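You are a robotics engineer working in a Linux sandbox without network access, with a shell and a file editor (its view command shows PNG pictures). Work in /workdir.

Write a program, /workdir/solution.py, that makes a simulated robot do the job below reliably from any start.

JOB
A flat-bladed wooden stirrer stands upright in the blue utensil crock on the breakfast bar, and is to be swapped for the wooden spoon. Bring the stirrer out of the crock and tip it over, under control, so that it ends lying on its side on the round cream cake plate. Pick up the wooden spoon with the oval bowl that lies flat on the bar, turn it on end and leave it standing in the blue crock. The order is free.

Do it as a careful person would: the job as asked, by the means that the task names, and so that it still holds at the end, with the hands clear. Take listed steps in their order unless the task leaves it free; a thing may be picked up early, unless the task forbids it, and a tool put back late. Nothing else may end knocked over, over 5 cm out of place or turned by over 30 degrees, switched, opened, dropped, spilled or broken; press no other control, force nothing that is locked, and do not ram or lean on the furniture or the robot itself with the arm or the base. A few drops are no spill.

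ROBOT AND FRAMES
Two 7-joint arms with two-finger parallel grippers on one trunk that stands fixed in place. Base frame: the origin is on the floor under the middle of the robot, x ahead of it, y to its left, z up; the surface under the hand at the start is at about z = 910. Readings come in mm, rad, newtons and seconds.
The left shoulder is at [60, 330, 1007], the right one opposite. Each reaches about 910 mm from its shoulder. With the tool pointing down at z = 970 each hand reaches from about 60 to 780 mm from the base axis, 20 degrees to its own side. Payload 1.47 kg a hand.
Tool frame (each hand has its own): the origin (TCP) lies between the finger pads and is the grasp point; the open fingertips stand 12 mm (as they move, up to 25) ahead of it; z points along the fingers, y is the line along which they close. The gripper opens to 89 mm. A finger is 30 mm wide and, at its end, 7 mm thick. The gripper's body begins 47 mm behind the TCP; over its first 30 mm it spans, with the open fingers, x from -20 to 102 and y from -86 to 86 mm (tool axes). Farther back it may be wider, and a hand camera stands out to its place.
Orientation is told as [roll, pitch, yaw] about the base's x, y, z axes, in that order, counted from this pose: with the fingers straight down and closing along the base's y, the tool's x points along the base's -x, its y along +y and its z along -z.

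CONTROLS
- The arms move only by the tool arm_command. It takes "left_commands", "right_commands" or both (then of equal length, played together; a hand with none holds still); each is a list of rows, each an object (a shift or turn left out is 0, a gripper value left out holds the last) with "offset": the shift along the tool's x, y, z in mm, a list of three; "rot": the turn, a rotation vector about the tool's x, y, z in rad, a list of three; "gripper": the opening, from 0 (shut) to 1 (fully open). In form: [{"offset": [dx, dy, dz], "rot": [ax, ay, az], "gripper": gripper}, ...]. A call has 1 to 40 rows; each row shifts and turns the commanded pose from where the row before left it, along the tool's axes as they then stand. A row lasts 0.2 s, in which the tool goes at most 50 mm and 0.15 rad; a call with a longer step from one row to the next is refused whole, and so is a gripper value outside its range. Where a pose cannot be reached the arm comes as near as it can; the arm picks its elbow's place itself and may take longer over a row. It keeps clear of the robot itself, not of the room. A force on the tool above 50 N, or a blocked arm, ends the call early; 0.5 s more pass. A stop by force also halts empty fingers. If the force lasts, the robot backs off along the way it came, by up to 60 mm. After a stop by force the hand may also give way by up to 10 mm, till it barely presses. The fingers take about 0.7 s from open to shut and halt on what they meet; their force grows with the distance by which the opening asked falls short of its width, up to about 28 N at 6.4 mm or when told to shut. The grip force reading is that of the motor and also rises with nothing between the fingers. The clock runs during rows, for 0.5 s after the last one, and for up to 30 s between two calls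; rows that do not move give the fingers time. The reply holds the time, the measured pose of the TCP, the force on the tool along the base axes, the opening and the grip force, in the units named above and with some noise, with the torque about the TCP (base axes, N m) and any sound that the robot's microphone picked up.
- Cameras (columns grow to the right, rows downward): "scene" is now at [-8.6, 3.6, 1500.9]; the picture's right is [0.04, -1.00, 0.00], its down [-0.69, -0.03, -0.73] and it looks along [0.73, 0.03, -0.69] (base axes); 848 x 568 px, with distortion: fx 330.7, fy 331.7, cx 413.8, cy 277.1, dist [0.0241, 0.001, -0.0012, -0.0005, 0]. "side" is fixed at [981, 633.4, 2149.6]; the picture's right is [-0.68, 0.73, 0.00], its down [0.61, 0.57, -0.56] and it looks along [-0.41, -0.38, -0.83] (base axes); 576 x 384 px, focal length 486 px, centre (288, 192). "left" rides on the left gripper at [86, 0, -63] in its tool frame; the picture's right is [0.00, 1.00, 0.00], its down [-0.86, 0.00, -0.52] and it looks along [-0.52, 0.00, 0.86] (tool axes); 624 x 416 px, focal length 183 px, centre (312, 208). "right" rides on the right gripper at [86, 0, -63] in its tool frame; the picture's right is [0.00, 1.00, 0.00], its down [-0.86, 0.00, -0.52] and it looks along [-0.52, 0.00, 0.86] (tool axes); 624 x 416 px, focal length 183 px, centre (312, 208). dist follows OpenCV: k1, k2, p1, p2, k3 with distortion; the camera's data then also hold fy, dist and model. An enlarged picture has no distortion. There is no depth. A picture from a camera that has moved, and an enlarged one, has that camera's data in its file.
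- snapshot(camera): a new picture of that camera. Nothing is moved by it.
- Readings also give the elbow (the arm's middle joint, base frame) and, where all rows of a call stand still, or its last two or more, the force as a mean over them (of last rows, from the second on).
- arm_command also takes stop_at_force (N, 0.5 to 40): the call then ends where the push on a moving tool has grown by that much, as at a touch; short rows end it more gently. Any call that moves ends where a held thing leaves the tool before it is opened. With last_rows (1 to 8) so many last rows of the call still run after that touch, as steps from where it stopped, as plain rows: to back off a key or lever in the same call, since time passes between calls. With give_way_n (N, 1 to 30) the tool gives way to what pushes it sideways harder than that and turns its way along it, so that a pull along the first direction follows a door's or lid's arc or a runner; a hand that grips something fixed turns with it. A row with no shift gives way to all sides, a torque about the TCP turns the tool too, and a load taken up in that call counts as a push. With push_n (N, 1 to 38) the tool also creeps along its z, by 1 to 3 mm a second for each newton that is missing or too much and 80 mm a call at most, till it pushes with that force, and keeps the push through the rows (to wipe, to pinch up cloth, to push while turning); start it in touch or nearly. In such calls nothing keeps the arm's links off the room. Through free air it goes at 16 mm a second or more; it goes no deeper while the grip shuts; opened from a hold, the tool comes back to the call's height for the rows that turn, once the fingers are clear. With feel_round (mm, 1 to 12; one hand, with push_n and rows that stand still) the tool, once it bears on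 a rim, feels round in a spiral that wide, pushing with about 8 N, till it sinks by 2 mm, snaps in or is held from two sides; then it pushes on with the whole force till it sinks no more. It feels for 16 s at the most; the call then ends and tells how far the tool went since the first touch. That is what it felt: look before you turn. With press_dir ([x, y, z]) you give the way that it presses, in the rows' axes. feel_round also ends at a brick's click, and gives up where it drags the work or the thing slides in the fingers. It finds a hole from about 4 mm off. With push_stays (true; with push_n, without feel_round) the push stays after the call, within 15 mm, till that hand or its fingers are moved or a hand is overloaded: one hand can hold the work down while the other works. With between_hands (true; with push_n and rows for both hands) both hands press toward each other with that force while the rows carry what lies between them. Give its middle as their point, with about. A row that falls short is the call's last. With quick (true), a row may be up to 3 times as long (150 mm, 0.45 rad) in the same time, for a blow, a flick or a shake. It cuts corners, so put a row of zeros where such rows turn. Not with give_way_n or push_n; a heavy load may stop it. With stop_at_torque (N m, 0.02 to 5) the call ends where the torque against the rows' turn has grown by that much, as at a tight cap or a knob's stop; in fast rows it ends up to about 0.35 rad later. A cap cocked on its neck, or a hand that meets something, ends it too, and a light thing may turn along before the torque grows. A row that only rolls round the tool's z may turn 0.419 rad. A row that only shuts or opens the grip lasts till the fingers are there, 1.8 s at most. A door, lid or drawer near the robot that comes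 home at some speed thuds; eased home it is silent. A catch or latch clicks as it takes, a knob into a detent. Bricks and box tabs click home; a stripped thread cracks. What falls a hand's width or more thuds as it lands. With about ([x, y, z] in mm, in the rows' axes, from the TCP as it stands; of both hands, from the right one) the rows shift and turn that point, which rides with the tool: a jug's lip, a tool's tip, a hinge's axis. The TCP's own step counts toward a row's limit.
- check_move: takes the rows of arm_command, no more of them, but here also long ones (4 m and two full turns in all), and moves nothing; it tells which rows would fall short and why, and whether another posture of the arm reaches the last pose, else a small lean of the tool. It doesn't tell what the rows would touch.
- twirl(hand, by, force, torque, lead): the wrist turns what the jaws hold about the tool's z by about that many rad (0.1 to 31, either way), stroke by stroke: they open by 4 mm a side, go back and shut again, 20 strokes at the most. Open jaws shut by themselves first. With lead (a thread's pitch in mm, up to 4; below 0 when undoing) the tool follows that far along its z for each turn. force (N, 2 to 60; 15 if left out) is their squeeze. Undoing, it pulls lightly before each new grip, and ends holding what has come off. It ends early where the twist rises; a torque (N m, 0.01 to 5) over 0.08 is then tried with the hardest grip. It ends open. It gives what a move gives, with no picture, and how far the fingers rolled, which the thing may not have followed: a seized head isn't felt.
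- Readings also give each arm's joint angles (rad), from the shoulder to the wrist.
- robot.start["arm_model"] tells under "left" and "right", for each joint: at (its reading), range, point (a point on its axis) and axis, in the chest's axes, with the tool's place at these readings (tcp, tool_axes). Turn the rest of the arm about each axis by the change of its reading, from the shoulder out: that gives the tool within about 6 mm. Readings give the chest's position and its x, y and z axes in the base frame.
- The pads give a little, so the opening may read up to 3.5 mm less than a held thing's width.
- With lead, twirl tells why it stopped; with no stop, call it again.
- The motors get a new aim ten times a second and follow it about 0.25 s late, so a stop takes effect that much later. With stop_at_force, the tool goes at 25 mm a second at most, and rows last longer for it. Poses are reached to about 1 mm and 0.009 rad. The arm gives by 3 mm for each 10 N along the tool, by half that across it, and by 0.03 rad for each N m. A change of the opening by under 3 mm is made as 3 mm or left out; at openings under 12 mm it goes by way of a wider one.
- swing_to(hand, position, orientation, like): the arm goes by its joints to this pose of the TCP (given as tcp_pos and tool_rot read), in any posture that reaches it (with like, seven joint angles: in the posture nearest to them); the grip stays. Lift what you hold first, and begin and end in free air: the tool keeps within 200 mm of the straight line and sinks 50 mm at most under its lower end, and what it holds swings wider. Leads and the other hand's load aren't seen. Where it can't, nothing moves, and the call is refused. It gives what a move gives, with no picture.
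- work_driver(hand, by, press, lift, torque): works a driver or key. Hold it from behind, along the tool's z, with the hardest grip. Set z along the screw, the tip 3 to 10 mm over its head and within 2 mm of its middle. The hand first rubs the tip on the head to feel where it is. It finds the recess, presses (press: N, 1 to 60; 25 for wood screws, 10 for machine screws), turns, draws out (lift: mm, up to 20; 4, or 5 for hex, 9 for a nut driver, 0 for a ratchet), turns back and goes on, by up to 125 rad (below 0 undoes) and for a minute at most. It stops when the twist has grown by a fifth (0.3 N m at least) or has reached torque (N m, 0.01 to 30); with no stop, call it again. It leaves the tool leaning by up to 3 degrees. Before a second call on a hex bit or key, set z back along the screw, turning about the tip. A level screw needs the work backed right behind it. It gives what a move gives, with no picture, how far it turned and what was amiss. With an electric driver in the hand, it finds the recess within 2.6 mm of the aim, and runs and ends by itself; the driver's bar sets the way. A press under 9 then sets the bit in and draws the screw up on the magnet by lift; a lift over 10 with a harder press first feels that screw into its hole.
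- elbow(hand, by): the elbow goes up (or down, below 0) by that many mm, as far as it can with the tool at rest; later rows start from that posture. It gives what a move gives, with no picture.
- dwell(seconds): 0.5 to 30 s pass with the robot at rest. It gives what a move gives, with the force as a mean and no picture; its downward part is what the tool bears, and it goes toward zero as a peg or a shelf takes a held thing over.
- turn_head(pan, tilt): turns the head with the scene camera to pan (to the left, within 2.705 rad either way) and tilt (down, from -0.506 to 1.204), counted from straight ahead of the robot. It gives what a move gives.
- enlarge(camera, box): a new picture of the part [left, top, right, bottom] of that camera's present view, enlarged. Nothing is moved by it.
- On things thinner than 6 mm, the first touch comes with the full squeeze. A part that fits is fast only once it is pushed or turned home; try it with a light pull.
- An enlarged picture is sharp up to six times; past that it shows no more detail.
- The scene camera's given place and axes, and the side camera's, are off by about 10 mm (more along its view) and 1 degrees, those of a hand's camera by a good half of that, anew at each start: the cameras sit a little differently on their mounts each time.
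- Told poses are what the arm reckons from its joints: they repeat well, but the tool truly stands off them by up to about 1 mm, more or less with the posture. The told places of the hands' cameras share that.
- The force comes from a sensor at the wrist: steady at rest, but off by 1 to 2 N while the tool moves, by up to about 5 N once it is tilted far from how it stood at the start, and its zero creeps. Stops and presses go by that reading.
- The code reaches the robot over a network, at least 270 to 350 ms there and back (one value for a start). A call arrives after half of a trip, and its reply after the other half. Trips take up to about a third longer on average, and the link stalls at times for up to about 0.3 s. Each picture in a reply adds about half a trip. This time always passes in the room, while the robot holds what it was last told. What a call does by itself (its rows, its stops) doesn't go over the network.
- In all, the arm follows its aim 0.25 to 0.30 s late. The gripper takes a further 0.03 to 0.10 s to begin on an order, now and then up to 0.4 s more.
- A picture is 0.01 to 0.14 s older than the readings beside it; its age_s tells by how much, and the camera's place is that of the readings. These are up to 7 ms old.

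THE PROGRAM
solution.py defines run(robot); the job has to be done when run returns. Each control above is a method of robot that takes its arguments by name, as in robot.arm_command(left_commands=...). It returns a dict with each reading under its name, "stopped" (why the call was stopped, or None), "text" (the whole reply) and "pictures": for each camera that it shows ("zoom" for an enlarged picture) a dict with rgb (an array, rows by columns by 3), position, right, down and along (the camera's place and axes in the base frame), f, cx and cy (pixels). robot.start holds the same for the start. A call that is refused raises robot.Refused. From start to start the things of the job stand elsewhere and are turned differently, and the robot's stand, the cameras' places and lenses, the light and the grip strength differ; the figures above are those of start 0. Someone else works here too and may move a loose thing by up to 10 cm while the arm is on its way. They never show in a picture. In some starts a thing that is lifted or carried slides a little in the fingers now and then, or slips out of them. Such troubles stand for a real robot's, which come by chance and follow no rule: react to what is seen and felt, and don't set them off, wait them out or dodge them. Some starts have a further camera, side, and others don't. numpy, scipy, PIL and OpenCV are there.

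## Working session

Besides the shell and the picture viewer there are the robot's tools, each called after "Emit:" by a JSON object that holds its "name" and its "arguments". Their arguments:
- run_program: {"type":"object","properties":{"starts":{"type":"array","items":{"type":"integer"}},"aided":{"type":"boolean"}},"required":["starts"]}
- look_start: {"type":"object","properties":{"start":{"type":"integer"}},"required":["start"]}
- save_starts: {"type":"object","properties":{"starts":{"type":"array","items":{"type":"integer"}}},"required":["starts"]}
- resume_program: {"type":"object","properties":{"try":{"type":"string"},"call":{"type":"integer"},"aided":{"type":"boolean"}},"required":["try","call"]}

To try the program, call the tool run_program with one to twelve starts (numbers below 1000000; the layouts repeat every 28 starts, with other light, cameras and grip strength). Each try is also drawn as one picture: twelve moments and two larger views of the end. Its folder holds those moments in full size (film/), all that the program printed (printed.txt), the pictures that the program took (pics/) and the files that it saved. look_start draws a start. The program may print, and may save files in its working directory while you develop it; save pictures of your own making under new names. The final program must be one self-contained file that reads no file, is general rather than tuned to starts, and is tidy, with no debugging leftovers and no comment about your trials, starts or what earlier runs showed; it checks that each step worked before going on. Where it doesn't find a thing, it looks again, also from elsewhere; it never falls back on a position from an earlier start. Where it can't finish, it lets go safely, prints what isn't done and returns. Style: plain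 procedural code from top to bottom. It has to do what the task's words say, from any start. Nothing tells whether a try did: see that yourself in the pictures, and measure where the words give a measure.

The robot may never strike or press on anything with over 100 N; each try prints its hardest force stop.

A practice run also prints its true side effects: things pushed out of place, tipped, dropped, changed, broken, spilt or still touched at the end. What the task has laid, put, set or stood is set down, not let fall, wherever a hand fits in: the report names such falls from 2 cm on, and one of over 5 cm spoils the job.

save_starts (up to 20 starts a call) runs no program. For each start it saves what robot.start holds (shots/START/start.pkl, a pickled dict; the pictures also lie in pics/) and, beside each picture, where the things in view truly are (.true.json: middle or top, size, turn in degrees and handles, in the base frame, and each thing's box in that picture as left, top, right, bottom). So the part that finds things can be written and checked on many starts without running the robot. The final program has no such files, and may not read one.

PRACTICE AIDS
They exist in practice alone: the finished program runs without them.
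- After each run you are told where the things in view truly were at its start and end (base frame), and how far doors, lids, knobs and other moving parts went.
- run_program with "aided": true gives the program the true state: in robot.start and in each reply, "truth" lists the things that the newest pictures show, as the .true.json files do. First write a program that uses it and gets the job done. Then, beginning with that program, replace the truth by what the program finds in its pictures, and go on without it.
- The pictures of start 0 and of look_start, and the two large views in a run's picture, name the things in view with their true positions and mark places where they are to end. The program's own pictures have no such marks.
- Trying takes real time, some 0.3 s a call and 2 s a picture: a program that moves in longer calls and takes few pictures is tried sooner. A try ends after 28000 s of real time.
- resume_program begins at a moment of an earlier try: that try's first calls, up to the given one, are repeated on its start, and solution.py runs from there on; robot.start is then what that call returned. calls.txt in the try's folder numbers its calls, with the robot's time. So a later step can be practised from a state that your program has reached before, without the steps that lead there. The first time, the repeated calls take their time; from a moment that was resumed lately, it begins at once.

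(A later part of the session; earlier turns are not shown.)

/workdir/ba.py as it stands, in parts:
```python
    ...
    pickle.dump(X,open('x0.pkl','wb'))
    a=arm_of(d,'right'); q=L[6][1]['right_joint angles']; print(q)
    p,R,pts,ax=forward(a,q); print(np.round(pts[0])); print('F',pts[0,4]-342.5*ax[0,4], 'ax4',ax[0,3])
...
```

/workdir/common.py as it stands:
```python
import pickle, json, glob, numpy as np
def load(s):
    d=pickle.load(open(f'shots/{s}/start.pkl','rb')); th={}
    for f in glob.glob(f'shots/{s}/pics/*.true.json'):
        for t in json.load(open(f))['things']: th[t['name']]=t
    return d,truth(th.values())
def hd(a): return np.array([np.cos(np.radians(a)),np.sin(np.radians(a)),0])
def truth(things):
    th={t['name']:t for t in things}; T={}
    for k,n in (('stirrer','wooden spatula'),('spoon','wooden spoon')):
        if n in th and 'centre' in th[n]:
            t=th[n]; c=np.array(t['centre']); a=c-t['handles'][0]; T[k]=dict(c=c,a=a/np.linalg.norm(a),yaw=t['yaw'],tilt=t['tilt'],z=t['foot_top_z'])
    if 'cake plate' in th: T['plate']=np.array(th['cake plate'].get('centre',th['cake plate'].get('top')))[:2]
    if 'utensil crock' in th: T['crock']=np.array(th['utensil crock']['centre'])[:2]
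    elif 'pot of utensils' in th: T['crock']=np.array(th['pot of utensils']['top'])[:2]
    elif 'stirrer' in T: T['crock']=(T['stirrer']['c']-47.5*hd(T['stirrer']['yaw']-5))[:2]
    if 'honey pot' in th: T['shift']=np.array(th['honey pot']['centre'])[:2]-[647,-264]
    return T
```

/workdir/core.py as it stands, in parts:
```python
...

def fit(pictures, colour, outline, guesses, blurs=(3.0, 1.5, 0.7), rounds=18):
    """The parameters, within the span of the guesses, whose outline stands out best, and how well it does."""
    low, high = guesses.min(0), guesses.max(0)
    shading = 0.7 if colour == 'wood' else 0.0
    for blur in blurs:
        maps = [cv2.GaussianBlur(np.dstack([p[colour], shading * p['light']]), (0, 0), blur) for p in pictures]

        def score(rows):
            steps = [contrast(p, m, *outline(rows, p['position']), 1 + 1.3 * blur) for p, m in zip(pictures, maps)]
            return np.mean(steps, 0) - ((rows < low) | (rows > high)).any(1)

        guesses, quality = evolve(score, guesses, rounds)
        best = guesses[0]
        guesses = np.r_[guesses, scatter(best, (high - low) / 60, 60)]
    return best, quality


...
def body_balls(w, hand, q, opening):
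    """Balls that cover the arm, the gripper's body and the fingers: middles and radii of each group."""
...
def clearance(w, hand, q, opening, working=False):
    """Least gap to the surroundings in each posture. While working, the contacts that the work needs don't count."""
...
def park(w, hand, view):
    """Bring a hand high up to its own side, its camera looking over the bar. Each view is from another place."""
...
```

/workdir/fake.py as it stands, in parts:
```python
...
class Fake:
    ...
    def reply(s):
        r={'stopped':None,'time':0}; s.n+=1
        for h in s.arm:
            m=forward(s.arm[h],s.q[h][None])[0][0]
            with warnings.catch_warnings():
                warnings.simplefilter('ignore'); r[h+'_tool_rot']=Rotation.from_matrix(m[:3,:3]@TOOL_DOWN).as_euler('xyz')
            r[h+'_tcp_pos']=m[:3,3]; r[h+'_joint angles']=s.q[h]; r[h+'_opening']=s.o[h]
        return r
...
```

View /workdir/runs/015_start25/film.png

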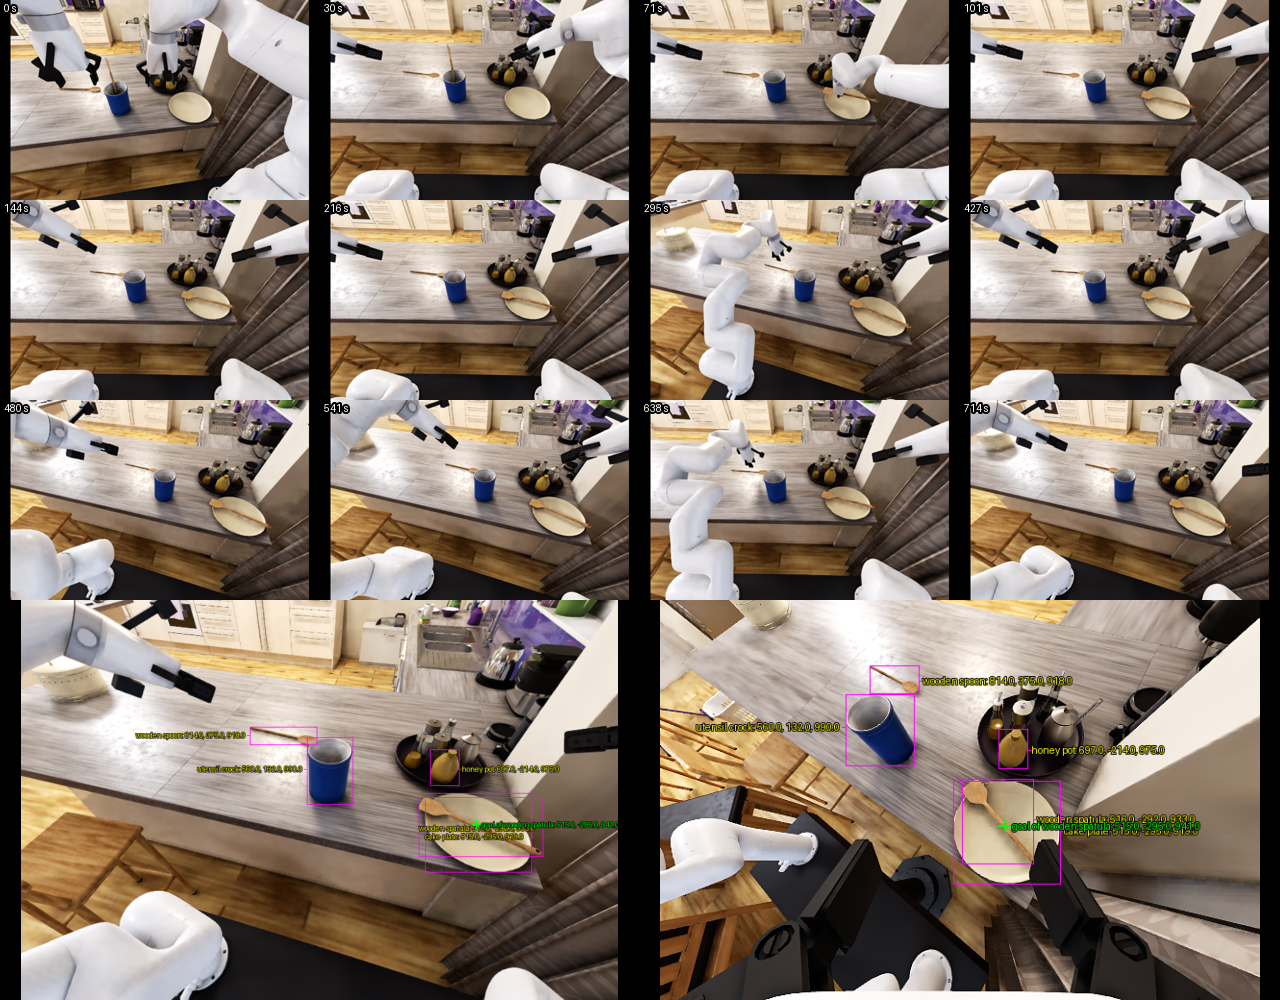

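```bash
cd /workdir && cut -c1-190 runs/015_start0/printed.txt | grep -v '^---' | grep -vE 'crock_outline|disc_outline|route' | sed -n '40,175p'
```

```text
   fit wood utensil_outline [15] [197.9   0.6   6.2   9.2  40.2] 0.75 0.1
      TRUE 40 wooden spatula [430.0, -282.0, 970.0] 50.0 150 [947.0, 994.0]
   glide right [ 460.2 -241.1  979. ] goal [ 460.5 -241.   979. ] False [-0.3, -0.8, -1.0] 11.2 t 71.2
   fit wood utensil_outline [17] [198.4   0.1   6.2   9.2  40.6] 0.75 0.2
      TRUE 43 wooden spatula [431.0, -281.0, 947.0] 50.0 150 [923.0, 971.0]
   glide right [ 461.3 -240.2  956.4] goal [ 461.1 -239.5  956.3] False [-0.7, -0.7, -1.1] 11.2 t 74.3
      TRUE 44 wooden spatula [431.0, -279.0, 936.0] 50.0 154 [917.0, 956.0]
   NOTE 44 stopped in row 14 (right hand): the force on the tool changed by as much as was asked; the commanded pose now lies on the row's line, as far along as the tool got []
   glide right [ 461.5 -238.7  944.5] goal [ 461.1 -239.5  932.3] True [-0.5, -1.0, -0.7] 10.8 t 77.9
      TRUE 45 wooden spatula [432.0, -278.0, 932.0] 49.0 170 [920.0, 944.0]
   glide right [ 444.8 -209.5 1022.3] goal [ 444.6 -209.2 1023.3] False [-0.5, -0.9, -0.6] 37.6 t 86.0
>> look_round (0,) {} 86.0
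   travel right 0 price 0.0 [ 0.1  -0.83 -0.19  2.14  0.47  1.17 -0.65] tcp [ 400. -290. 1285.] z [ 0.6   0.5  -0.63] 0.1 t 89.2
   fit wood utensil_outline [19] [517.6 378.8 930.4 196.9   0. ] 0.74 0.3
   fit wood utensil_outline [23] [549.2 396.4 905.5 197.7  -0.5] 0.53 0.2
   fit wood utensil_outline [23] [525.1 383.1 923.1 196.5  -1.2] 0.73 0.1
   fit wood utensil_outline [19] [ 441.5 -284.3  933.9   50.2    0. ] 0.46 0.3
   fit wood utensil_outline [24] [ 414.9 -278.5  958.9   50.5    1. ] 0.59 0.1
   fit wood utensil_outline [24] [ 435.2 -279.3  940.5   48.9   -3. ] 0.4 0.1
   lying {'stirrer': array([ 435.14, -291.91,  933.  ,   50.55,    0.  ]), 'spoon': array([531.74, 387.81, 916.  , 196.49,   0.  ])}
>> take_lying ('left', 'spoon', array([531.74, 387.81, 916.  , 196.49,   0.  ])) {} 90.7
   travel left 12 price 0.0 [ 1.25 -0.45 -1.12  1.94 -0.4   1.43 -2.62] tcp [ 491.  376. 1055.] z [-0.  0. -1.] 2.0 t 105.9
   fit wood utensil_outline [25] [520.8 379.  922.  198.    1. ] 0.84 0.1
   fit wood utensil_outline [25] [520.9 379.  922.  198.    1.1] 0.84 0.1
   glide left [481.1 366.2 981.8] goal [481.  366.  981.8] False [-0.1, 0.6, 0.4] 43.6 t 110.5
   fit wood utensil_outline [26] [520.1 378.9 921.7 198.    0.3] 0.84 0.1
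   fit wood utensil_outline [26] [520.  378.9 921.8 198.    0.3] 0.84 0.2
   glide left [479.  365.6 950.6] goal [479.3 365.7 950.9] False [-0.4, 0.5, 0.1] 43.6 t 113.5
   NOTE 68 stopped in row 15 (left hand): the force on the tool changed by as much as was asked; the commanded pose now lies on the row's line, as far along as the tool got []
   glide left [479.3 365.5 933.7] goal [479.2 365.6 926.9] True [0.0, 0.4, 0.9] 43.6 t 117.3
   glide left [479.5 365.5 935.6] goal [479.3 365.5 935.9] False [0.1, 0.7, 0.2] 43.6 t 118.4
   fit wood utensil_outline [27] [191.5   0.4  15.7   0.9   3. ] 0.85 0.1
   gripped [191.54   0.38  15.72   0.89   3.  ]
      TRUE 73 wooden spoon [518.0, 377.0, 918.0] -162.0 0 [910.0, 926.0]
   NOTE 73 stopped in row 6 (left hand): the held thing left the tool; the commanded pose is now the measured one []
Setback: the spoon slipped out of the left hand
   glide left [ 479.2  365.3 1071.1] goal [ 479.2  365.8 1070.9] False [-0.3, 0.5, 0.5] 40.0 t 126.8
>> look_round (1,) {} 126.8
   travel left 0 price 0.0 [ 0.24 -0.56 -0.23  1.89  0.36  1.28 -0.58] tcp [ 450.  270. 1285.] z [ 0.47 -0.46 -0.76] 0.1 t 131.2
   travel right 0 price 0.0 [ 0.14 -0.54 -0.    1.9   0.43  1.21 -0.48] tcp [ 450. -190. 1285.] z [ 0.47  0.46 -0.76] 0.1 t 134.4
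   fit wood utensil_outline [31, 29, 30] [-120.1   51.5  -13.1    7.1  142.5] 0.09 0.4
   fit wood utensil_outline [29] [522.9 375.8 921.1 197.6   0. ] 0.8 0.3
   fit wood utensil_outline [32] [528.6 382.9 896.3 197.1  -3. ] 0.64 0.1
   fit wood utensil_outline [32] [523.4 375.4 923.9 198.    2.1] 0.9 0.1
   fit wood utensil_outline [29] [ 441.4 -272.6  933.9   50.6    0. ] 0.5 0.3
   fit wood utensil_outline [33] [ 438.  -262.8  944.    51.2    2.4] 0.6 0.1
   fit wood utensil_outline [33] [ 438.3 -251.5  953.7   53.5    3. ] 0.42 0.1
   lying {'stirrer': array([ 436.87, -275.9 ,  933.  ,   51.21,    0.  ]), 'spoon': array([524.08, 377.33, 916.  , 197.99,   0.  ])}
>> take_lying ('left', 'spoon', array([524.08, 377.33, 916.  , 197.99,   0.  ])) {} 134.4
   travel left 12 price 0.0 [ 1.14 -0.41 -1.02  1.97 -0.36  1.41 -2.6 ] tcp [ 483.  364. 1055.] z [-0.  0. -1.] 1.8 t 148.8
   fit wood utensil_outline [34] [518.1 377.  922.3 197.8   0.9] 0.85 0.1
   fit wood utensil_outline [34] [518.  377.  922.4 197.9   0.8] 0.85 0.1
   glide left [477.7 364.1 982.2] goal [478.  364.1 981.9] False [-0.1, 0.2, 0.0] 43.6 t 153.6
   fit wood utensil_outline [35] [517.5 376.8 921.6 197.8   0.2] 0.85 0.1
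   fit wood utensil_outline [35] [517.4 376.8 921.6 197.8   0.1] 0.85 0.1
   glide left [476.8 364.3 950.5] goal [476.6 363.7 950.7] False [-0.1, 0.7, 0.4] 43.6 t 156.5
   NOTE 94 stopped in row 14 (left hand): the force on the tool changed by as much as was asked; the commanded pose now lies on the row's line, as far along as the tool got []
   glide left [476.8 364.1 933.7] goal [476.5 363.6 926.7] True [-0.5, 0.3, 0.4] 43.6 t 160.2
   glide left [476.9 363.8 935.8] goal [476.8 364.1 935.9] False [-0.3, 0.3, -0.1] 43.6 t 161.3
   fit wood utensil_outline [36] [191.6   0.5  15.6   1.1   3.8] 0.84 0.1
   gripped [191.61   0.49  15.55   1.11   3.83]
      TRUE 99 wooden spoon [517.0, 377.0, 993.0] -162.0 0 [984.0, 1001.0]
   glide left [ 476.1  363.9 1010.6] goal [ 476.6  363.6 1010.7] False [-0.2, 0.4, -0.3] 11.2 t 166.9
>> stand_in_crock ('left',) {} 166.9
   fit wood utensil_outline [37] [191.8   0.3  15.6   1.3   5.8] 0.78 0.2
      TRUE 101 wooden spoon [533.0, 266.0, 915.0] -139.0 173 [903.0, 927.0]
   NOTE 101 stopped (left hand): the held thing left the tool; the commanded pose is now the measured one []
Setback: the spoon slipped out of the left hand
>> look_round (2,) {} 173.8
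   travel left 0 price 0.0 [-0.04 -1.03 -0.13  2.3   0.41  1.06 -0.48] tcp [ 370.  320. 1285.] z [ 0.74 -0.34 -0.57] 0.1 t 178.2
   travel right 0 price 0.0 [ 0.07 -1.05  0.03  2.33  0.36  0.96 -0.25] tcp [ 370. -240. 1285.] z [ 0.74  0.34 -0.57] 0.2 t 182.8
   fit wood utensil_outline [41, 39, 40] [114.1  47.4 -33.2 -25.8 148.4] 0.15 0.4
   fit wood utensil_outline [38] [ 525.2  262.3  933.8 -140.1    0. ] 0.74 0.4
   fit wood utensil_outline [42] [ 555.9  280.8  908.9 -139.5    0.1] 0.54 0.1
   fit wood utensil_outline [42] [ 521.6  260.4  936.9 -139.9   -0.5] 0.81 0.1
   fit wood utensil_outline [38] [ 443.3 -282.5  933.9   50.8    0. ] 0.49 0.3
   fit wood utensil_outline [43] [ 416.  -278.1  958.8   49.7   -0.2] 0.6 0.2
   fit wood utensil_outline [43] [ 438.9 -280.3  939.2   46.1   -3. ] 0.38 0.2
   lying {'stirrer': array([ 436.35, -290.22,  933.  ,   49.66,    0.  ]), 'spoon': array([ 541.44,  271.09,  916.  , -139.89,    0.  ])}
>> take_lying ('left', 'spoon', array([ 541.44,  271.09,  916.  , -139.89,    0.  ])) {} 182.8
   travel left 10 price 2.56 [ 0.19 -0.33 -0.13  2.2   0.18  1.09 -2.45] tcp [ 484.  273. 1050.] z [ 0.18 -0.21 -0.96] 1.8 t 197.8
   fit wood utensil_outline [44] [ 533.   266.8  917.1 -139.5   -1.3] 0.85 0.2
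   fit wood utensil_outline [44] [ 533.   266.8  917.1 -139.5   -1.3] 0.85 0.1
   glide left [489.2 250.2 972.6] goal [488.7 250.3 972.8] False [-0.1, 0.2, 0.2] 43.9 t 202.7
   fit wood utensil_outline [45] [ 532.3  267.1  917.9 -139.3   -1.6] 0.8 0.2
   fit wood utensil_outline [45] [ 532.3  267.1  917.8 -139.3   -1.5] 0.8 0.2
   glide left [493.6 244.6 944.7] goal [493.9 244.6 944.6] False [0.0, 0.0, 0.2] 43.9 t 205.6
   NOTE 121 stopped in row 7 (left hand): the force on the tool changed by as much as was asked; the commanded pose now lies on the row's line, as far along as the tool got []
   glide left [495.  243.5 940.7] goal [498.7 240.  921.5] True [-0.1, 0.4, 0.6] 43.9 t 207.8
   glide left [495.1 243.4 942.8] goal [495.  243.5 942.9] False [-0.1, 0.4, 0.2] 43.9 t 208.8
      TRUE 124 wooden spoon [535.0, 265.0, 915.0] -139.0 174 [904.0, 926.0]
Setback: the fingers missed the handle of the spoon
      TRUE 125 wooden spoon [537.0, 261.0, 915.0] -134.0 174 [904.0, 926.0]
   glide left [ 478.6  259.5 1019.2] goal [ 478.8  259.2 1019.3] False [-0.2, 0.4, 0.1] 40.0 t 214.8
>> look_round (3,) {} 214.8
   travel left 0 price 0.0 [-0.14 -0.72 -0.27  2.04  0.6   1.36 -0.91] tcp [ 400.  370. 1285.] z [ 0.6  -0.5  -0.63] 1.2 t 219.8
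   travel right 0 price 0.0 [ 0.1  -0.83 -0.19  2.14  0.48  1.17 -0.65] tcp [ 400. -290. 1285.] z [ 0.6   0.5  -0.63] 0.1 t 222.9
   fit wood utensil_outline [49, 47, 48] [130.4  42.  -32.2  25.8  91.9] 0.11 0.5
   fit wood utensil_outline [48] [ 436.3 -273.6  921.6   50.6    0. ] 0.43 0.3
   fit wood utensil_outline [50] [ 434.1 -276.6  917.8   48.7    3. ] 0.54 0.2
   fit wood utensil_outline [50] [ 438.  -272.5  923.    49.4   -3. ] 0.42 0.2
   fit wood utensil_outline [48] [ 531.5  259.6  919.1 -129.2    0. ] 0.39 0.3
   fit wood utensil_outline [51] [ 552.9  294.4  894.5 -134.5   -3. ] 0.24 0.1
   fit wood utensil_outline [51] [ 534.2  251.6  919.2 -130.2    2.4] 0.4 0.1
   lying {'stirrer': array([ 433.32, -277.36,  933.  ,   48.73,    0.  ]), 'spoon': array([ 535.03,  255.35,  916.  , -130.25,    0.  ])}
>> take_lying ('left', 'spoon', array([ 535.03,  255.35,  916.  , -130.25,    0.  ])) {} 222.9
   travel left 61 price 5.11 [ 0.12 -0.07 -0.09  1.91  0.09  1.2  -2.27] tcp [ 544.  296. 1054.] z [ 0.11 -0.09 -0.99] 2.0 t 237.3
   fit wood utensil_outline [52] [ 537.9  261.3  914.2 -133.5   -2.4] 0.68 0.1
   fit wood utensil_outline [52] [ 539.1  261.5  907.  -133.2   -5.1] 0.66 0.1
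   glide left [554.4 291.8 973.7] goal [555.7 291.9 974.2] False [-0.2, 0.2, -0.2] 43.9 t 242.1
   fit wood utensil_outline [53] [ 538.5  261.2  909.6 -133.1   -4.4] 0.52 0.2
   fit wood utensil_outline [53] [ 538.5  260.4  905.3 -132.9   -6.3] 0.51 0.2
   glide left [559.5 289.5 941.5] goal [559.2 289.2 941.1] False [-0.2, 0.7, 0.0] 43.9 t 245.2
   NOTE 145 stopped in row 6 (left hand): the force on the tool changed by as much as was asked; the commanded pose now lies on the row's line, as far along as the tool got []
   glide left [560.6 289.6 938.4] goal [562.9 288.3 917.5] True [-0.6, 0.4, 0.6] 43.9 t 247.3
   glide left [560.5 289.3 940.6] goal [560.6 289.6 940.6] False [-0.4, 0.4, -0.1] 43.9 t 248.3
   fit wood utensil_outline [54] [112.4   1.7  35.5   5.5 -48.1] 0.08 0.1
   gripped [111.57   0.    23.54   5.48  -8.1 ]
      TRUE 150 wooden spoon [542.0, 261.0, 915.0] -132.0 172 [903.0, 927.0]
   NOTE 150 stopped in row 5 (left hand): the held thing left the tool; the commanded pose is now the measured one []
Setback: the spoon slipped out of the left hand
   glide left [ 547.   292.7 1067. ] goal [ 547.6  292.5 1067.5] False [-0.1, 0.3, -0.3] 40.0 t 256.8
>> look_round (4,) {} 256.8
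   travel left 0 price 0.0 [-0.   -0.55 -0.09  1.88  0.49  1.33 -0.68] tcp [ 450.  270. 1285.] z [ 0.47 -0.46 -0.76] 0.2 t 260.9
   travel right 0 price 0.0 [ 0.14 -0.55  0.    1.91  0.43  1.2  -0.48] tcp [ 450. -190. 1285.] z [ 0.47  0.46 -0.76] 0.1 t 263.9
   fit wood utensil_outline [58, 56, 57] [131.2  56.6 -44.1  -3.3  -1.6] 0.1 0.7
   fit wood utensil_outline [55] [ 536.1  262.   934.  -133.1    0. ] 0.79 0.6
   fit wood utensil_outline [59] [ 565.9  275.9  910.  -132.1   -1. ] 0.62 0.2
   fit wood utensil_outline [59] [ 534.2  260.   936.4 -132.9   -1.3] 0.83 0.2
   fit wood utensil_outline [55] [ 442.6 -283.7  934.    50.3    0. ] 0.46 0.4
   fit wood utensil_outline [60] [ 416.1 -277.2  958.9   50.4    1.1] 0.58 0.2
   fit wood utensil_outline [60] [ 436.5 -279.   940.9   48.8   -2.9] 0.39 0.2
   lying {'stirrer': array([ 436.56, -291.88,  933.  ,   50.4 ,    0.  ]), 'spoon': array([ 554.  ,  268.48,  916.  , -132.92,    0.  ])}
>> take_lying ('left', 'spoon', array([ 554.  ,  268.48,  916.  , -132.92,    0.  ])) {} 263.9
   travel left 31 price 3.27 [ 0.17 -0.07 -0.11  1.89  0.15  1.27 -2.31] tcp [ 529.  270. 1053.] z [ 0.04 -0.16 -0.99] 2.8 t 281.2
   fit wood utensil_outline [61] [ 542.2  261.8  917.  -132.5   -1.5] 0.86 0.2
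```

```bash
cd /workdir && for s in 9 23; do echo == $s; cut -c1-190 runs/015_start$s/printed.txt | grep -v '^---' | grep -vE 'crock_outline|disc_outline|route' | sed -n '/take_lying/,/Setback/p' | head -24; done
```

```text
== 9
>> take_lying ('left', 'spoon', array([ 491.65,  197.14,  916.  , -157.97,    0.  ])) {} 93.5
   travel left 12 price 0.0 [ 0.28 -0.2   0.07  2.    0.01  1.34 -2.41] tcp [ 452.  181. 1055.] z [-0.  0. -1.] 1.9 t 107.3
   fit wood utensil_outline [25] [ 474.8  190.   921.4 -156.9    1.7] 0.62 0.2
   fit wood utensil_outline [25] [ 474.8  190.   921.4 -156.9    1.6] 0.62 0.1
   glide left [437.2 173.9 982.5] goal [436.8 173.8 981.6] False [0.0, -0.1, 0.1] 44.0 t 111.9
   fit wood utensil_outline [26] [ 473.6  190.7  920.9 -156.8    0.7] 0.65 0.1
   fit wood utensil_outline [26] [ 473.7  190.7  920.9 -156.8    0.7] 0.65 0.1
      TRUE 68 wooden spoon [467.0, 137.0, 918.0] -157.0 0 [910.0, 926.0]
   glide left [433.6 173.7 950. ] goal [434.4 173.9 950.4] False [-0.2, 0.0, -0.2] 44.0 t 114.9
   NOTE 69 stopped in row 14 (left hand): the force on the tool changed by as much as was asked; the commanded pose now lies on the row's line, as far along as the tool got []
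   glide left [435.  173.4 933.2] goal [434.2 173.8 926.4] True [0.1, 0.2, 0.3] 44.0 t 118.5
   glide left [434.6 173.5 935.2] goal [435.  173.4 935.4] False [-0.1, 0.0, 0.1] 44.0 t 119.5
Setback: the fingers missed the handle of the spoon
>> take_lying ('left', 'spoon', array([ 469.55,  139.33,  916.  , -156.08,    0.  ])) {} 132.5
   travel left 12 price 0.0 [ 0.4  -0.18  0.1   1.98  0.02  1.34 -2.22] tcp [ 430.  122. 1055.] z [-0.  0. -1.] 1.9 t 146.1
   fit wood utensil_outline [33] [ 467.1  134.8  921.9 -156.2    1.6] 0.65 0.2
   fit wood utensil_outline [33] [ 467.   134.8  921.9 -156.2    1.6] 0.65 0.2
   glide left [429.2 118.3 982.2] goal [429.2 118.1 982.1] False [0.2, -0.1, -0.1] 43.7 t 150.7
   fit wood utensil_outline [34] [ 466.6  135.8  920.9 -156.1    0.7] 0.66 0.1
   fit wood utensil_outline [34] [ 466.7  135.8  921.  -156.1    0.8] 0.66 0.2
   glide left [427.9 118.  950.4] goal [427.7 118.5 950.5] False [0.0, 0.2, -0.1] 43.7 t 153.7
   NOTE 93 stopped in row 14 (left hand): the force on the tool changed by as much as was asked; the commanded pose now lies on the row's line, as far along as the tool got []
   glide left [428.1 118.5 933.2] goal [427.4 118.4 926.5] True [-0.1, 0.1, 0.5] 43.7 t 157.2
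   glide left [428.3 118.8 935.4] goal [428.1 118.5 935.4] False [0.1, -0.1, 0.0] 43.7 t 158.3
== 23
>> take_lying ('left', 'spoon', array([519.11, 282.61, 916.  , 139.23,   0.  ])) {} 87.0
   travel left 12 price 0.0 [-0.06 -0.18  0.1   1.98  0.02  1.34  2.46] tcp [ 487.  311. 1055.] z [ 0.  0. -1.] 1.8 t 104.3
   fit wood utensil_outline [25] [509.4 287.8 924.  143.8   2.7] 0.62 0.1
   fit wood utensil_outline [25] [509.5 287.8 925.5 143.8   2.7] 0.63 0.1
      TRUE 66 wooden spoon [469.0, 220.0, 918.0] 146.0 6 [907.0, 928.0]
   glide left [476.5 311.2 984.8] goal [477.  311.5 985. ] False [-0.5, 0.0, 0.1] 43.6 t 108.7
   fit wood utensil_outline [26] [534.4 312.4 923.4 140.6   5. ] 0.01 0.2
   fit wood utensil_outline [26] [468.7 223.4 922.7 146.7   1.5] 0.54 0.2
   glide left [ 479.8  310.  1065.2] goal [ 479.7  309.2 1064.9] False [-0.1, 0.1, -0.1] 43.6 t 112.2
   travel left 12 price 0.0 [-0.42 -0.35  0.54  2.06  0.17  1.42  2.62] tcp [ 436.  245. 1063.] z [-0.02  0.01 -1.  ] 1.8 t 115.4
   fit wood utensil_outline [27] [466.  219.7 923.8 146.3   2.1] 0.62 0.2
   fit wood utensil_outline [27] [466.  219.7 923.7 146.3   2.1] 0.62 0.1
   glide left [432.2 242.8 984.4] goal [432.  242.4 984.4] False [-0.3, -0.1, 0.1] 43.6 t 120.2
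   fit wood utensil_outline [28] [466.6 220.4 922.2 146.5   1.4] 0.62 0.2
   fit wood utensil_outline [28] [466.4 220.6 921.9 146.5   1.2] 0.62 0.1
   glide left [431.  244.4 951.4] goal [431.4 243.8 952.3] False [-0.2, 0.1, 0.2] 43.6 t 123.1
   NOTE 75 stopped in row 16 (left hand): the force on the tool changed by as much as was asked; the commanded pose now lies on the row's line, as far along as the tool got []
   glide left [431.1 243.9 934.1] goal [430.9 244.1 928.3] True [-0.4, 0.1, 0.7] 43.6 t 127.0
   glide left [430.9 243.9 936.2] goal [431.1 243.9 936.3] False [-0.4, 0.0, -0.2] 43.6 t 128.0
   fit wood utensil_outline [29] [192.2  -1.2  14.2  -0.5   1.4] 0.67 0.1
   gripped [192.16  -1.23  14.17  -0.49   1.43]
      TRUE 80 wooden spoon [467.0, 220.0, 918.0] 147.0 13 [905.0, 931.0]
   NOTE 80 stopped in row 5 (left hand): the held thing left the tool; the commanded pose is now the measured one []
Setback: the spoon slipped out of the left hand
```

```bash
cd /workdir && cut -c1-190 runs/015_start0/printed.txt | grep -v '^---' | grep -vE 'crock_outline|disc_outline|route' | sed -n '175,260p' | grep -vE 'fit wood.*\[[0-9]+, '; ls runs/015_start0; tail -5 runs/015_start0/calls.txt
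```

```text
   fit wood utensil_outline [61] [ 542.2  261.8  917.  -132.5   -1.5] 0.86 0.2
   fit wood utensil_outline [61] [ 542.2  261.8  917.  -132.5   -1.5] 0.86 0.2
   glide left [519.2 249.7 974.6] goal [519.7 249.4 974.6] False [0.2, 0.2, 0.2] 44.5 t 286.3
   fit wood utensil_outline [62] [ 541.6  261.5  917.3 -132.5   -1.6] 0.82 0.2
   fit wood utensil_outline [62] [ 541.6  261.5  917.3 -132.5   -1.6] 0.82 0.2
   glide left [520.7 244.3 944.7] goal [520.9 244.9 945.2] False [0.2, 0.7, 0.0] 44.5 t 289.3
   NOTE 172 stopped in row 8 (left hand): the force on the tool changed by as much as was asked; the commanded pose now lies on the row's line, as far along as the tool got []
   glide left [521.7 243.5 937.8] goal [522.4 241.6 921.5] True [-0.1, 0.4, 0.6] 44.5 t 291.7
   glide left [521.7 243.7 940. ] goal [521.7 243.5 940. ] False [0.0, 0.3, -0.2] 44.5 t 292.8
   fit wood utensil_outline [63] [178.2  -0.1  25.6  -2.1 -20. ] 0.67 0.2
   gripped [178.2   -0.12  25.57  -2.13 -20.04]
      TRUE 177 wooden spoon [542.0, 263.0, 915.0] -132.0 174 [904.0, 926.0]
   NOTE 177 stopped in row 5 (left hand): the held thing left the tool; the commanded pose is now the measured one []
Setback: the spoon slipped out of the left hand
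   glide left [ 516.8  255.1 1063.6] goal [ 517.1  254.9 1063.5] False [0.0, 0.5, -0.2] 40.0 t 301.5
>> look_round (5,) {} 301.5
   travel left 0 price 0.0 [-0.13 -1.02 -0.09  2.29  0.5   1.09 -0.54] tcp [ 370.  320. 1285.] z [ 0.74 -0.34 -0.57] 1.5 t 308.3
   travel right 0 price 0.0 [ 0.07 -1.05  0.03  2.34  0.37  0.95 -0.25] tcp [ 370. -240. 1285.] z [ 0.74  0.34 -0.57] 0.2 t 312.8
   fit wood utensil_outline [65] [ 546.7  264.   916.9 -132.9    0. ] 0.84 0.3
   fit wood utensil_outline [68] [ 558.7  263.6  891.9 -131.2   -2.8] 0.73 0.2
   fit wood utensil_outline [68] [ 544.9  263.3  918.  -132.7   -0.3] 0.94 0.1
   fit wood utensil_outline [65] [ 435.9 -273.9  934.    49.5    0. ] 0.55 0.3
   fit wood utensil_outline [69] [ 430.9 -259.1  948.1   50.3    0.4] 0.64 0.1
   fit wood utensil_outline [69] [ 428.7 -244.8  958.9   51.9    1.6] 0.48 0.1
   lying {'stirrer': array([ 432.72, -279.36,  933.  ,   50.29,    0.  ]), 'spoon': array([ 545.6 ,  262.99,  916.  , -132.68,    0.  ])}
>> take_lying ('left', 'spoon', array([ 545.6 ,  262.99,  916.  , -132.68,    0.  ])) {} 312.8
   travel left 61 price 5.11 [ 0.03 -0.03 -0.02  1.85  0.1   1.22 -2.34] tcp [ 556.  303. 1054.] z [ 0.1  -0.09 -0.99] 2.9 t 328.1
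   fit wood utensil_outline [70] [ 543.9  263.8  911.5 -132.2   -3. ] 0.68 0.2
   fit wood utensil_outline [70] [ 543.8  263.6  911.5 -132.2   -3.2] 0.68 0.2
   glide left [560.  294.5 971.4] goal [560.6 294.4 971.8] False [-0.2, 1.0, 0.1] 43.6 t 333.3
   fit wood utensil_outline [71] [ 543.5  263.4  911.  -132.    -3.9] 0.52 0.2
   fit wood utensil_outline [71] [ 543.5  263.4  911.  -132.    -3.9] 0.52 0.2
   glide left [565.  292.3 942.6] goal [563.9 292.1 942.1] False [-0.3, 1.0, 0.2] 43.6 t 336.3
   NOTE 200 stopped in row 7 (left hand): the force on the tool changed by as much as was asked; the commanded pose now lies on the row's line, as far along as the tool got []
   glide left [565.2 292.1 938.1] goal [567.4 291.1 918.4] True [-0.3, 0.8, 0.5] 43.6 t 338.5
   glide left [565.2 292.2 940.3] goal [565.2 292.1 940.3] False [0.0, 0.9, -0.2] 43.6 t 339.6
   fit wood utensil_outline [72] [115.4   2.5  35.1   5.1 -47.8] 0.07 0.2
   gripped [111.43   0.    23.22   5.11  -7.89]
      TRUE 205 wooden spoon [545.0, 265.0, 915.0] -132.0 172 [903.0, 927.0]
   NOTE 205 stopped in row 5 (left hand): the held thing left the tool; the commanded pose is now the measured one []
Setback: the spoon slipped out of the left hand
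   glide left [ 553.   295.9 1068.8] goal [ 553.5  296.1 1069.3] False [0.1, 0.8, -0.3] 40.0 t 348.3
>> look_round (6,) {} 348.3
   travel left 0 price 0.0 [-0.24 -0.7  -0.22  2.03  0.65  1.4  -0.95] tcp [ 400.  370. 1285.] z [ 0.6  -0.5  -0.63] 0.2 t 352.4
   travel right 0 price 0.0 [ 0.1  -0.83 -0.19  2.14  0.48  1.17 -0.65] tcp [ 400. -290. 1285.] z [ 0.6   0.5  -0.63] 0.1 t 355.5
   fit wood utensil_outline [73] [ 537.1  264.2  933.9 -132.7    0. ] 0.78 0.5
   fit wood utensil_outline [77] [ 566.   279.5  909.  -131.4   -0.7] 0.59 0.2
   fit wood utensil_outline [77] [ 536.3  263.1  933.7 -132.2   -1.1] 0.82 0.2
   fit wood utensil_outline [73] [ 441.5 -284.7  934.    49.2    0. ] 0.46 0.5
   fit wood utensil_outline [78] [ 414.8 -278.   959.    50.4    0.8] 0.59 0.2
   fit wood utensil_outline [78] [ 434.4 -278.7  941.3   48.8   -3. ] 0.4 0.2
   lying {'stirrer': array([ 435.09, -291.43,  933.  ,   50.45,    0.  ]), 'spoon': array([ 553.35,  271.35,  916.  , -132.23,    0.  ])}
>> take_lying ('left', 'spoon', array([ 553.35,  271.35,  916.  , -132.23,    0.  ])) {} 355.5
   travel left 31 price 3.27 [ 0.09 -0.07 -0.04  1.89  0.16  1.27 -2.31] tcp [ 528.  273. 1053.] z [ 0.04 -0.16 -0.99] 3.7 t 372.4
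   fit wood utensil_outline [79] [ 544.8  266.   917.5 -131.8   -1.4] 0.84 0.2
   fit wood utensil_outline [79] [ 544.8  265.9  917.4 -131.9   -1.4] 0.84 0.2
   glide left [522.4 252.8 975.3] goal [522.6 253.4 975.1] False [0.0, 0.5, 0.2] 43.6 t 377.4
   fit wood utensil_outline [80] [ 544.2  265.7  917.7 -131.8   -1.6] 0.81 0.2
   fit wood utensil_outline [80] [ 544.2  265.7  917.7 -131.8   -1.6] 0.81 0.3
   glide left [523.2 248.8 945.4] goal [523.7 248.8 945.5] False [0.1, 0.5, 0.2] 43.6 t 380.5
   NOTE 226 stopped in row 8 (left hand): the force on the tool changed by as much as was asked; the commanded pose now lies on the row's line, as far along as the tool got []
   glide left [524.3 247.9 937.8] goal [525.2 245.5 921.8] True [-0.1, 0.4, 0.3] 43.6 t 382.9
   glide left [524.3 247.8 939.9] goal [524.3 247.9 940. ] False [-0.1, 0.6, 0.0] 43.6 t 383.9
   fit wood utensil_outline [81] [177.9  -0.2  25.2  -2.  -18.8] 0.69 0.2
   gripped [177.87  -0.17  25.22  -1.99 -18.81]
      TRUE 231 wooden spoon [544.0, 265.0, 980.0] -132.0 172 [966.0, 994.0]
   glide left [ 523.6  248.2 1005.1] goal [ 524.3  247.4 1005.6] False [-0.2, 1.0, -0.5] 11.2 t 389.5
>> stand_in_crock ('left',) {} 389.5
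   fit wood utensil_outline [82] [178.   -0.3  25.2  -2.3 -18. ] 0.59 0.2
      TRUE 233 wooden spoon [444.0, 285.0, 1128.0] -123.0 157 [1062.0, 1194.0]
      TRUE 234 wooden spoon [499.0, 213.0, 1196.0] -124.0 129 [1077.0, 1315.0]
      TRUE 235 wooden spoon [553.0, 188.0, 1292.0] -147.0 102 [1145.0, 1439.0]
      TRUE 236 wooden spoon [550.0, 142.0, 1256.0] -61.0 90 [1107.0, 1406.0]
   travel left 30 price 0.0 [-0.28 -0.08  0.09  1.89  1.61  1.61 -1.81] tcp [ 546.  168. 1287.] z [ 0.16 -0.99  0.04] 4.1 t 400.6
      TRUE 237 wooden spoon [550.0, 143.0, 1254.0] -70.0 90 [1105.0, 1404.0]
   fit wood utensil_outline [83] [182.8  -1.2  25.2  -2.8  -6.9] 0.52 0.2
      TRUE 240 wooden spoon [548.0, 147.0, 1244.0] 109.0 89 [1095.0, 1394.0]
   glide left [ 544.1  172.9 1276.1] goal [ 544.   172.3 1275.7] False [-0.2, 0.4, -0.5] 10.8 t 404.0
   fit wood utensil_outline [86] [182.5   0.6  25.2  -3.1   8.7] 0.54 0.2
      TRUE 244 wooden spoon [543.0, 190.0, 1086.0] 99.0 83 [937.0, 1235.0]
   glide left [ 538.3  219.2 1114.6] goal [ 538.5  218.6 1114.9] False [-0.5, 0.2, -0.6] 10.8 t 413.6
      TRUE 245 wooden spoon [543.0, 189.0, 1069.0] 99.0 83 [919.0, 1218.0]
   NOTE 245 stopped in row 18 (left hand): the force on the tool changed by as much as was asked; the commanded pose now lies on the row's line, as far along as the tool got []
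   glide left [ 538.1  217.9 1097.3] goal [ 538.5  218.6 1069.9] True [-0.3, 0.0, 0.4] 10.8 t 418.0
calls.txt
film
film.png
log.pkl
pics
printed.txt
solution.py
257 433.9 s snapshot
258 434.4 s snapshot
259 434.9 s snapshot
260 435.9 s enlarge
261 437.2 s enlarge
```

```bash
cd /workdir && cat fake.py | head -150; grep -h "Setback" runs/01[1-5]_*/printed.txt | sort | uniq -c
```

```text
# kinematic stand-in for the robot, with perfect perception, to test the planner offline
import sys,time,numpy as np,core as C
from core import *
from common import load
np.set_printoptions(suppress=True, precision=2, linewidth=200)
class Fake:
    class Refused(Exception): pass
    def __init__(s,d):
        s.start=d; s.arm={h:read_arm(d,h) for h in ('left','right')}; s.q={h:np.array(d[h+'_joint angles']) for h in s.arm}; s.o={h:88.8 for h in s.arm}; s.n=0
    def reply(s):
        r={'stopped':None,'time':0}; s.n+=1
        for h in s.arm:
            m=forward(s.arm[h],s.q[h][None])[0][0]
            with warnings.catch_warnings():
                warnings.simplefilter('ignore'); r[h+'_tool_rot']=Rotation.from_matrix(m[:3,:3]@TOOL_DOWN).as_euler('xyz')
            r[h+'_tcp_pos']=m[:3,3]; r[h+'_joint angles']=s.q[h]; r[h+'_opening']=s.o[h]
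        return r
    def swing_to(s,hand,position,orientation,like): s.q[hand]=np.array(like); return s.reply()
    def turn_head(s,**k): pass
    def arm_command(s,**k):
        for h in s.arm:
            m=forward(s.arm[h],s.q[h][None])[0][0]
            for row in k.get(h+'_commands',[]):
                d=np.eye(4); d[:3,3]=row.get('offset',[0,0,0]); d[:3,:3]=Rotation.from_rotvec(row.get('rot',[0,0,0])).as_matrix(); m=m@d
                s.q[h]=inverse(s.arm[h],m[None],s.q[h][None],4)[0][0]
                if 'gripper' in row: s.o[h]=max(11,row['gripper']*88.8)
        return s.reply()
SH={0:(0,0),1:(-50,0),2:(0,0),3:(-50,-50),4:(50,50),5:(0,0),6:(50,0),7:(0,-50),8:(0,0),9:(-50,-50),10:(50,0),11:(50,50),12:(0,0),13:(0,0),14:(50,0),15:(-50,0),16:(0,0),17:(0,-50),18:(-50,-50),19:(-50,0),20:(0,0),21:(0,-50),22:(-50,0),23:(-50,0),24:(50,-50),25:(50,50),26:(0,50),27:(50,0)}
def trial(s,jit=0):
    d,T=load(s); sh=np.array(SH[s%28],float); rng=np.random.default_rng(s+100*jit); out=[]; J=lambda n:rng.uniform(-1,1,n)*(jit>0)
    while True:
        crock=T['crock']+70*J(2); plate=T['plate']+50*J(2)*(jit>=10); sp=np.r_[T['spoon']['c'][:2]+70*J(2),916,T['spoon']['yaw']+180*J(1),0]
        ends=sp[:2]+np.linspace(-150,150,11)[:,None]*heading(sp[3])[:2]
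        if norm(crock-plate)>200 and norm(crock-sh-[750,-265])>220 and crock[0]>390+sh[0] and norm(ends-crock).min()>85 and norm(plate-sh-[750,-265])>275 and (plate>sh+[420,-380]).all() or not jit: break
    stance=np.array([T['stirrer']['yaw']+180*J(1)[0],49,28,0,90])
    if jit>=20: stance[2:]=[rng.choice([-43,0]),0,rng.uniform(0,180)]
    W=dict(stand=standing_pose(crock,stance),lying=dict(spoon=sp))
    if jit>=30:
        W['stand']=None
        while True:
            r=np.r_[rng.uniform([380,-300],[650,150])+sh,916,rng.uniform(-180,180),0]; ends=r[:2]+np.linspace(-150,150,11)[:,None]*heading(r[3])[:2]
            if norm(ends-crock).min()>70 and norm(ends-sh-[750,-265]).min()>160 and norm(ends-plate).min()>130: break
        W['lying']['stirrer']=r
    def survey(w,cam):
        w.update(crock=crock,plate=plate,corner=np.array([325,-480])+sh,clutter=(np.array([750,-265])+sh,155,1060))
        w['standing']=W['stand']; w['bias']={'scene':0}; return dict(W['lying'])
    def close_on(w,hand,kind,place):
        CL(w,hand,kind,place)
        if W['lying'].pop(kind,None) is None: W['stand']=None
    def let_go(w,hand):
        m=tool_pose(w,hand)@held_pose(w['grip'])
        if m[2,0]>0.7: W['stand']=m
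        else: W['lying'][w['kind']]=np.r_[(m@shift(149))[:3,3],azimuth_of(m[:3,0]),0]
        LG(w,hand)
    C.survey=survey; C.look=lambda *a:0; C.look_closer=lambda *a:0; C.find_mount=lambda *a:np.zeros(3); C.find_crock=lambda *a:crock; C.find_plate=lambda *a:plate; C.find_standing=lambda *a:W['stand']
    C.refit_lying=lambda p,k,*a:(W['lying'][k],1); C.measure_load=lambda *a:None; C.close_on=close_on; C.let_go=let_go
    def travel(w,hand,stages,price):
        n=w['robot'].n; r=TR(w,hand,stages,price); q=joints(w,hand); walk=q[None]; g=[]
        for a,b in zip(stages[:,r],stages[1:,r]):
            for t in np.linspace(0.2,1,5): walk=inverse(w['arm'][hand],between(a,b,t)[None],walk,5)[0]; g.append(np.r_[clearance(w,hand,walk,opening_of(w,hand),True)[0],awkwardness(w['arm'][hand],walk)[0]])
        if len(stages)>1: out.append(f"  {hand} {w['kind'] if w['holder'] else 'empty'} n={w['robot'].n-n} price={price[r]:.1f} gap0={clearance(w,hand,q[None],opening_of(w,hand))[0]:.0f} gap={np.min(g,0)[0]:.0f} awk={np.max(g,0)[1]:.1f} q={q} z={stages[2,r,:3,2]} x={stages[2,r,:3,0]}")
        return r
    C.travel=travel
    f=Fake(d); t=time.time(); print('start',s,np.round(crock),np.round(sp),stance,W['lying'].get('stirrer',''),end=' '); C.run(f); print('\n'.join(out)); print('  calls',f.n,round(time.time()-t,1),flush=True)
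TR=C.travel; CL=C.close_on; LG=C.let_go
if __name__=='__main__':
    jit=int(sys.argv[1])
    for s in sys.argv[2:]: trial(int(s),jit)
      1 Setback: neither hand gets at the stirrer
      1 Setback: no clear way was found for the left arm
      1 Setback: no clear way was found for the right arm
      4 Setback: stopped (right hand): the arm was blocked (forearm on something outside); the commanded pose is now the measured one
      1 Setback: the crock was not found
     12 Setback: the fingers missed the handle of the spoon
      7 Setback: the left arm refused a move: it found no way there; nothing moved
      8 Setback: the right arm refused a move: it found no way there; nothing moved
      9 Setback: the spoon slipped out of the left hand
      1 Setback: the stirrer was not found
      1 Setback: things kept moving
```

```bash
cd /workdir && cat > t21.py <<'EOF'
import pickle, numpy as np, core as C
from core import *
from common import load
from fake import Fake
d,T=load(25)
L,P=pickle.load(open('runs/015_start25/log.pkl','rb'))
p=P[36]; 
for seed in range(3):
    f=Fake(d)
    f.q['left']=np.array([-0.63,-0.5,0,1.79,-2.32,-1.34,2.26]); f.q['right']=np.array(p['now']['right_joint angles'])
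    w=dict(p['state'],robot=f,now=f.reply(),arm=f.arm,holder=None,bias={},at_crock=False)
    q0=f.q['right'].copy()
    park(w,'right',2); q=f.q['right']
    print(q0,q,f.n)
    for t in (0,0.5,1):
        qq=(q0+(q-q0)*t)[None]; (arm,body,fing),tool=body_balls(w,'right',qq,88.8)
        print(t,clearance(w,'right',qq,88.8)); 
    print(np.c_[arm[0][0],arm[1]].round())
print(w['corner'])
qq=np.array([[-0.61,-0.8,0.1,2.1,0.9,1.47,-0.97]]); (arm,body,fing),tool=body_balls(w,'right',qq,88.8);print(np.c_[arm[0][0],arm[1]].round(),clearance(w,'right',qq,88.8))
print(f.arm['right']['range'])
print(list(d['pictures']))
EOF
python t21.py; ls runs/015_start25/film runs/015_start25/pics | head -40
```

```text
[-0.24 -0.56  0.21  1.89  0.63  1.3  -0.62] [-0.1  -1.05  0.09  2.32  0.53  1.02 -0.38] 2
0 [71.6]
0.5 [72.17]
1 [62.85]
[[ -20. -241. 1058.   57.]
 [ -54. -318. 1072.   67.]
 [-130. -310. 1115.   67.]
 [-164. -242. 1192.   60.]
 [-167. -301. 1197.   67.]
 [-173. -386. 1204.   62.]
 [-114. -382. 1303.   62.]
 [-104. -297. 1298.   60.]
 [ -47. -299. 1316.   60.]
 [  10. -301. 1334.   60.]
 [  76. -340. 1336.   57.]
 [ 143. -369. 1344.   57.]
 [ 136. -306. 1373.   67.]
 [ 187. -325. 1427.   62.]
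 [ 225. -307. 1397.   57.]]
[-0.24 -0.56  0.21  1.89  0.63  1.3  -0.62] [-0.11 -1.05  0.09  2.32  0.53  1.02 -0.38] 2
0 [71.6]
0.5 [72.28]
1 [63.11]
[[ -20. -241. 1058.   57.]
 [ -54. -318. 1072.   67.]
 [-130. -310. 1115.   67.]
 [-164. -241. 1192.   60.]
 [-167. -301. 1197.   67.]
 [-173. -386. 1204.   62.]
 [-114. -381. 1303.   62.]
 [-104. -297. 1298.   60.]
 [ -47. -299. 1316.   60.]
 [  10. -301. 1334.   60.]
 [  76. -340. 1336.   57.]
 [ 143. -369. 1344.   57.]
 [ 136. -306. 1373.   67.]
 [ 187. -325. 1427.   62.]
 [ 225. -307. 1397.   57.]]
[-0.24 -0.56  0.21  1.89  0.63  1.3  -0.62] [-0.11 -1.05  0.09  2.32  0.53  1.02 -0.38] 2
0 [71.6]
0.5 [72.3]
1 [63.17]
[[ -20. -241. 1058.   57.]
 [ -54. -318. 1072.   67.]
 [-130. -310. 1115.   67.]
 [-164. -241. 1192.   60.]
 [-167. -301. 1197.   67.]
 [-173. -386. 1204.   62.]
 [-114. -381. 1303.   62.]
 [-104. -297. 1298.   60.]
 [ -47. -299. 1316.   60.]
 [  10. -301. 1334.   60.]
 [  76. -340. 1336.   57.]
 [ 143. -369. 1344.   57.]
 [ 136. -306. 1373.   67.]
 [ 187. -325. 1427.   62.]
 [ 225. -307. 1397.   57.]]
[ 370.83 -440.78]
[[  45. -222. 1078.   57.]
 [ -18. -276. 1099.   67.]
 [ -69. -240. 1160.   67.]
 [ -49. -175. 1244.   60.]
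 [ -80. -226. 1249.   67.]
 [-123. -299. 1255.   62.]
 [ -67. -325. 1352.   62.]
 [ -19. -255. 1347.   60.]
 [  31. -283. 1363.   60.]
 [  82. -312. 1379.   60.]
 [ 129. -371. 1368.   57.]
 [ 180. -423. 1364.   57.]
 [ 192. -375. 1414.   67.]
 [ 251. -416. 1439.   62.]
 [ 283. -390. 1406.   57.]] [30.35]
[[-3.05  3.05]
 [-2.02  2.06]
 [-3.05  3.05]
 [-0.05  3.16]
 [-3.05  3.05]
 [-1.66  3.11]
 [-3.05  3.05]]
['scene', 'right', 'left', 'side']
runs/015_start25/film:
00_0s.png
01_30s.png
02_71s.png
03_101s.png
04_144s.png
05_216s.png
06_295s.png
07_427s.png
08_480s.png
09_541s.png
10_638s.png
11_714s.png

runs/015_start25/pics:
000_left.json
000_left.png
000_right.json
000_right.png
000_scene.json
000_scene.png
000_side.json
000_side.png
007_right.json
007_right.png
012_left.json
012_left.png
015_scene.json
015_scene.png
016_left.json
016_left.png
017_right.json
017_right.png
018_zoom.json
018_zoom.png
019_zoom.json
019_zoom.png
026_right.json
026_right.png
027_scene.json
```

```bash
cd /workdir && python - <<'EOF'
import cv2, json, numpy as np
from core import *
from common import load
ims=[]
for s in (25,26,4,11):
    d,T=load(s)
    if 'side' not in d['pictures']: continue
    p=d['pictures']['side']; im=cv2.resize(p['rgb'][...,::-1],None,fx=2,fy=2,interpolation=cv2.INTER_CUBIC).copy()
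    print(s,p['position'],p['along'])
    ims.append(im)
cv2.imwrite('v/a.png',np.vstack(ims[:2]))
EOF
```

```text
25 [1116.4  599.3 1834. ] [-0.4771 -0.4271 -0.7681]
26 [ 605.5  754.8 1774.9] [-0.2654 -0.6038 -0.7516]
4 [ 967.9 -211.6 1960.5] [-0.4657  0.2457 -0.8502]
11 [1509.1  788.7 1795.6] [-0.6777 -0.4621 -0.572 ]
```

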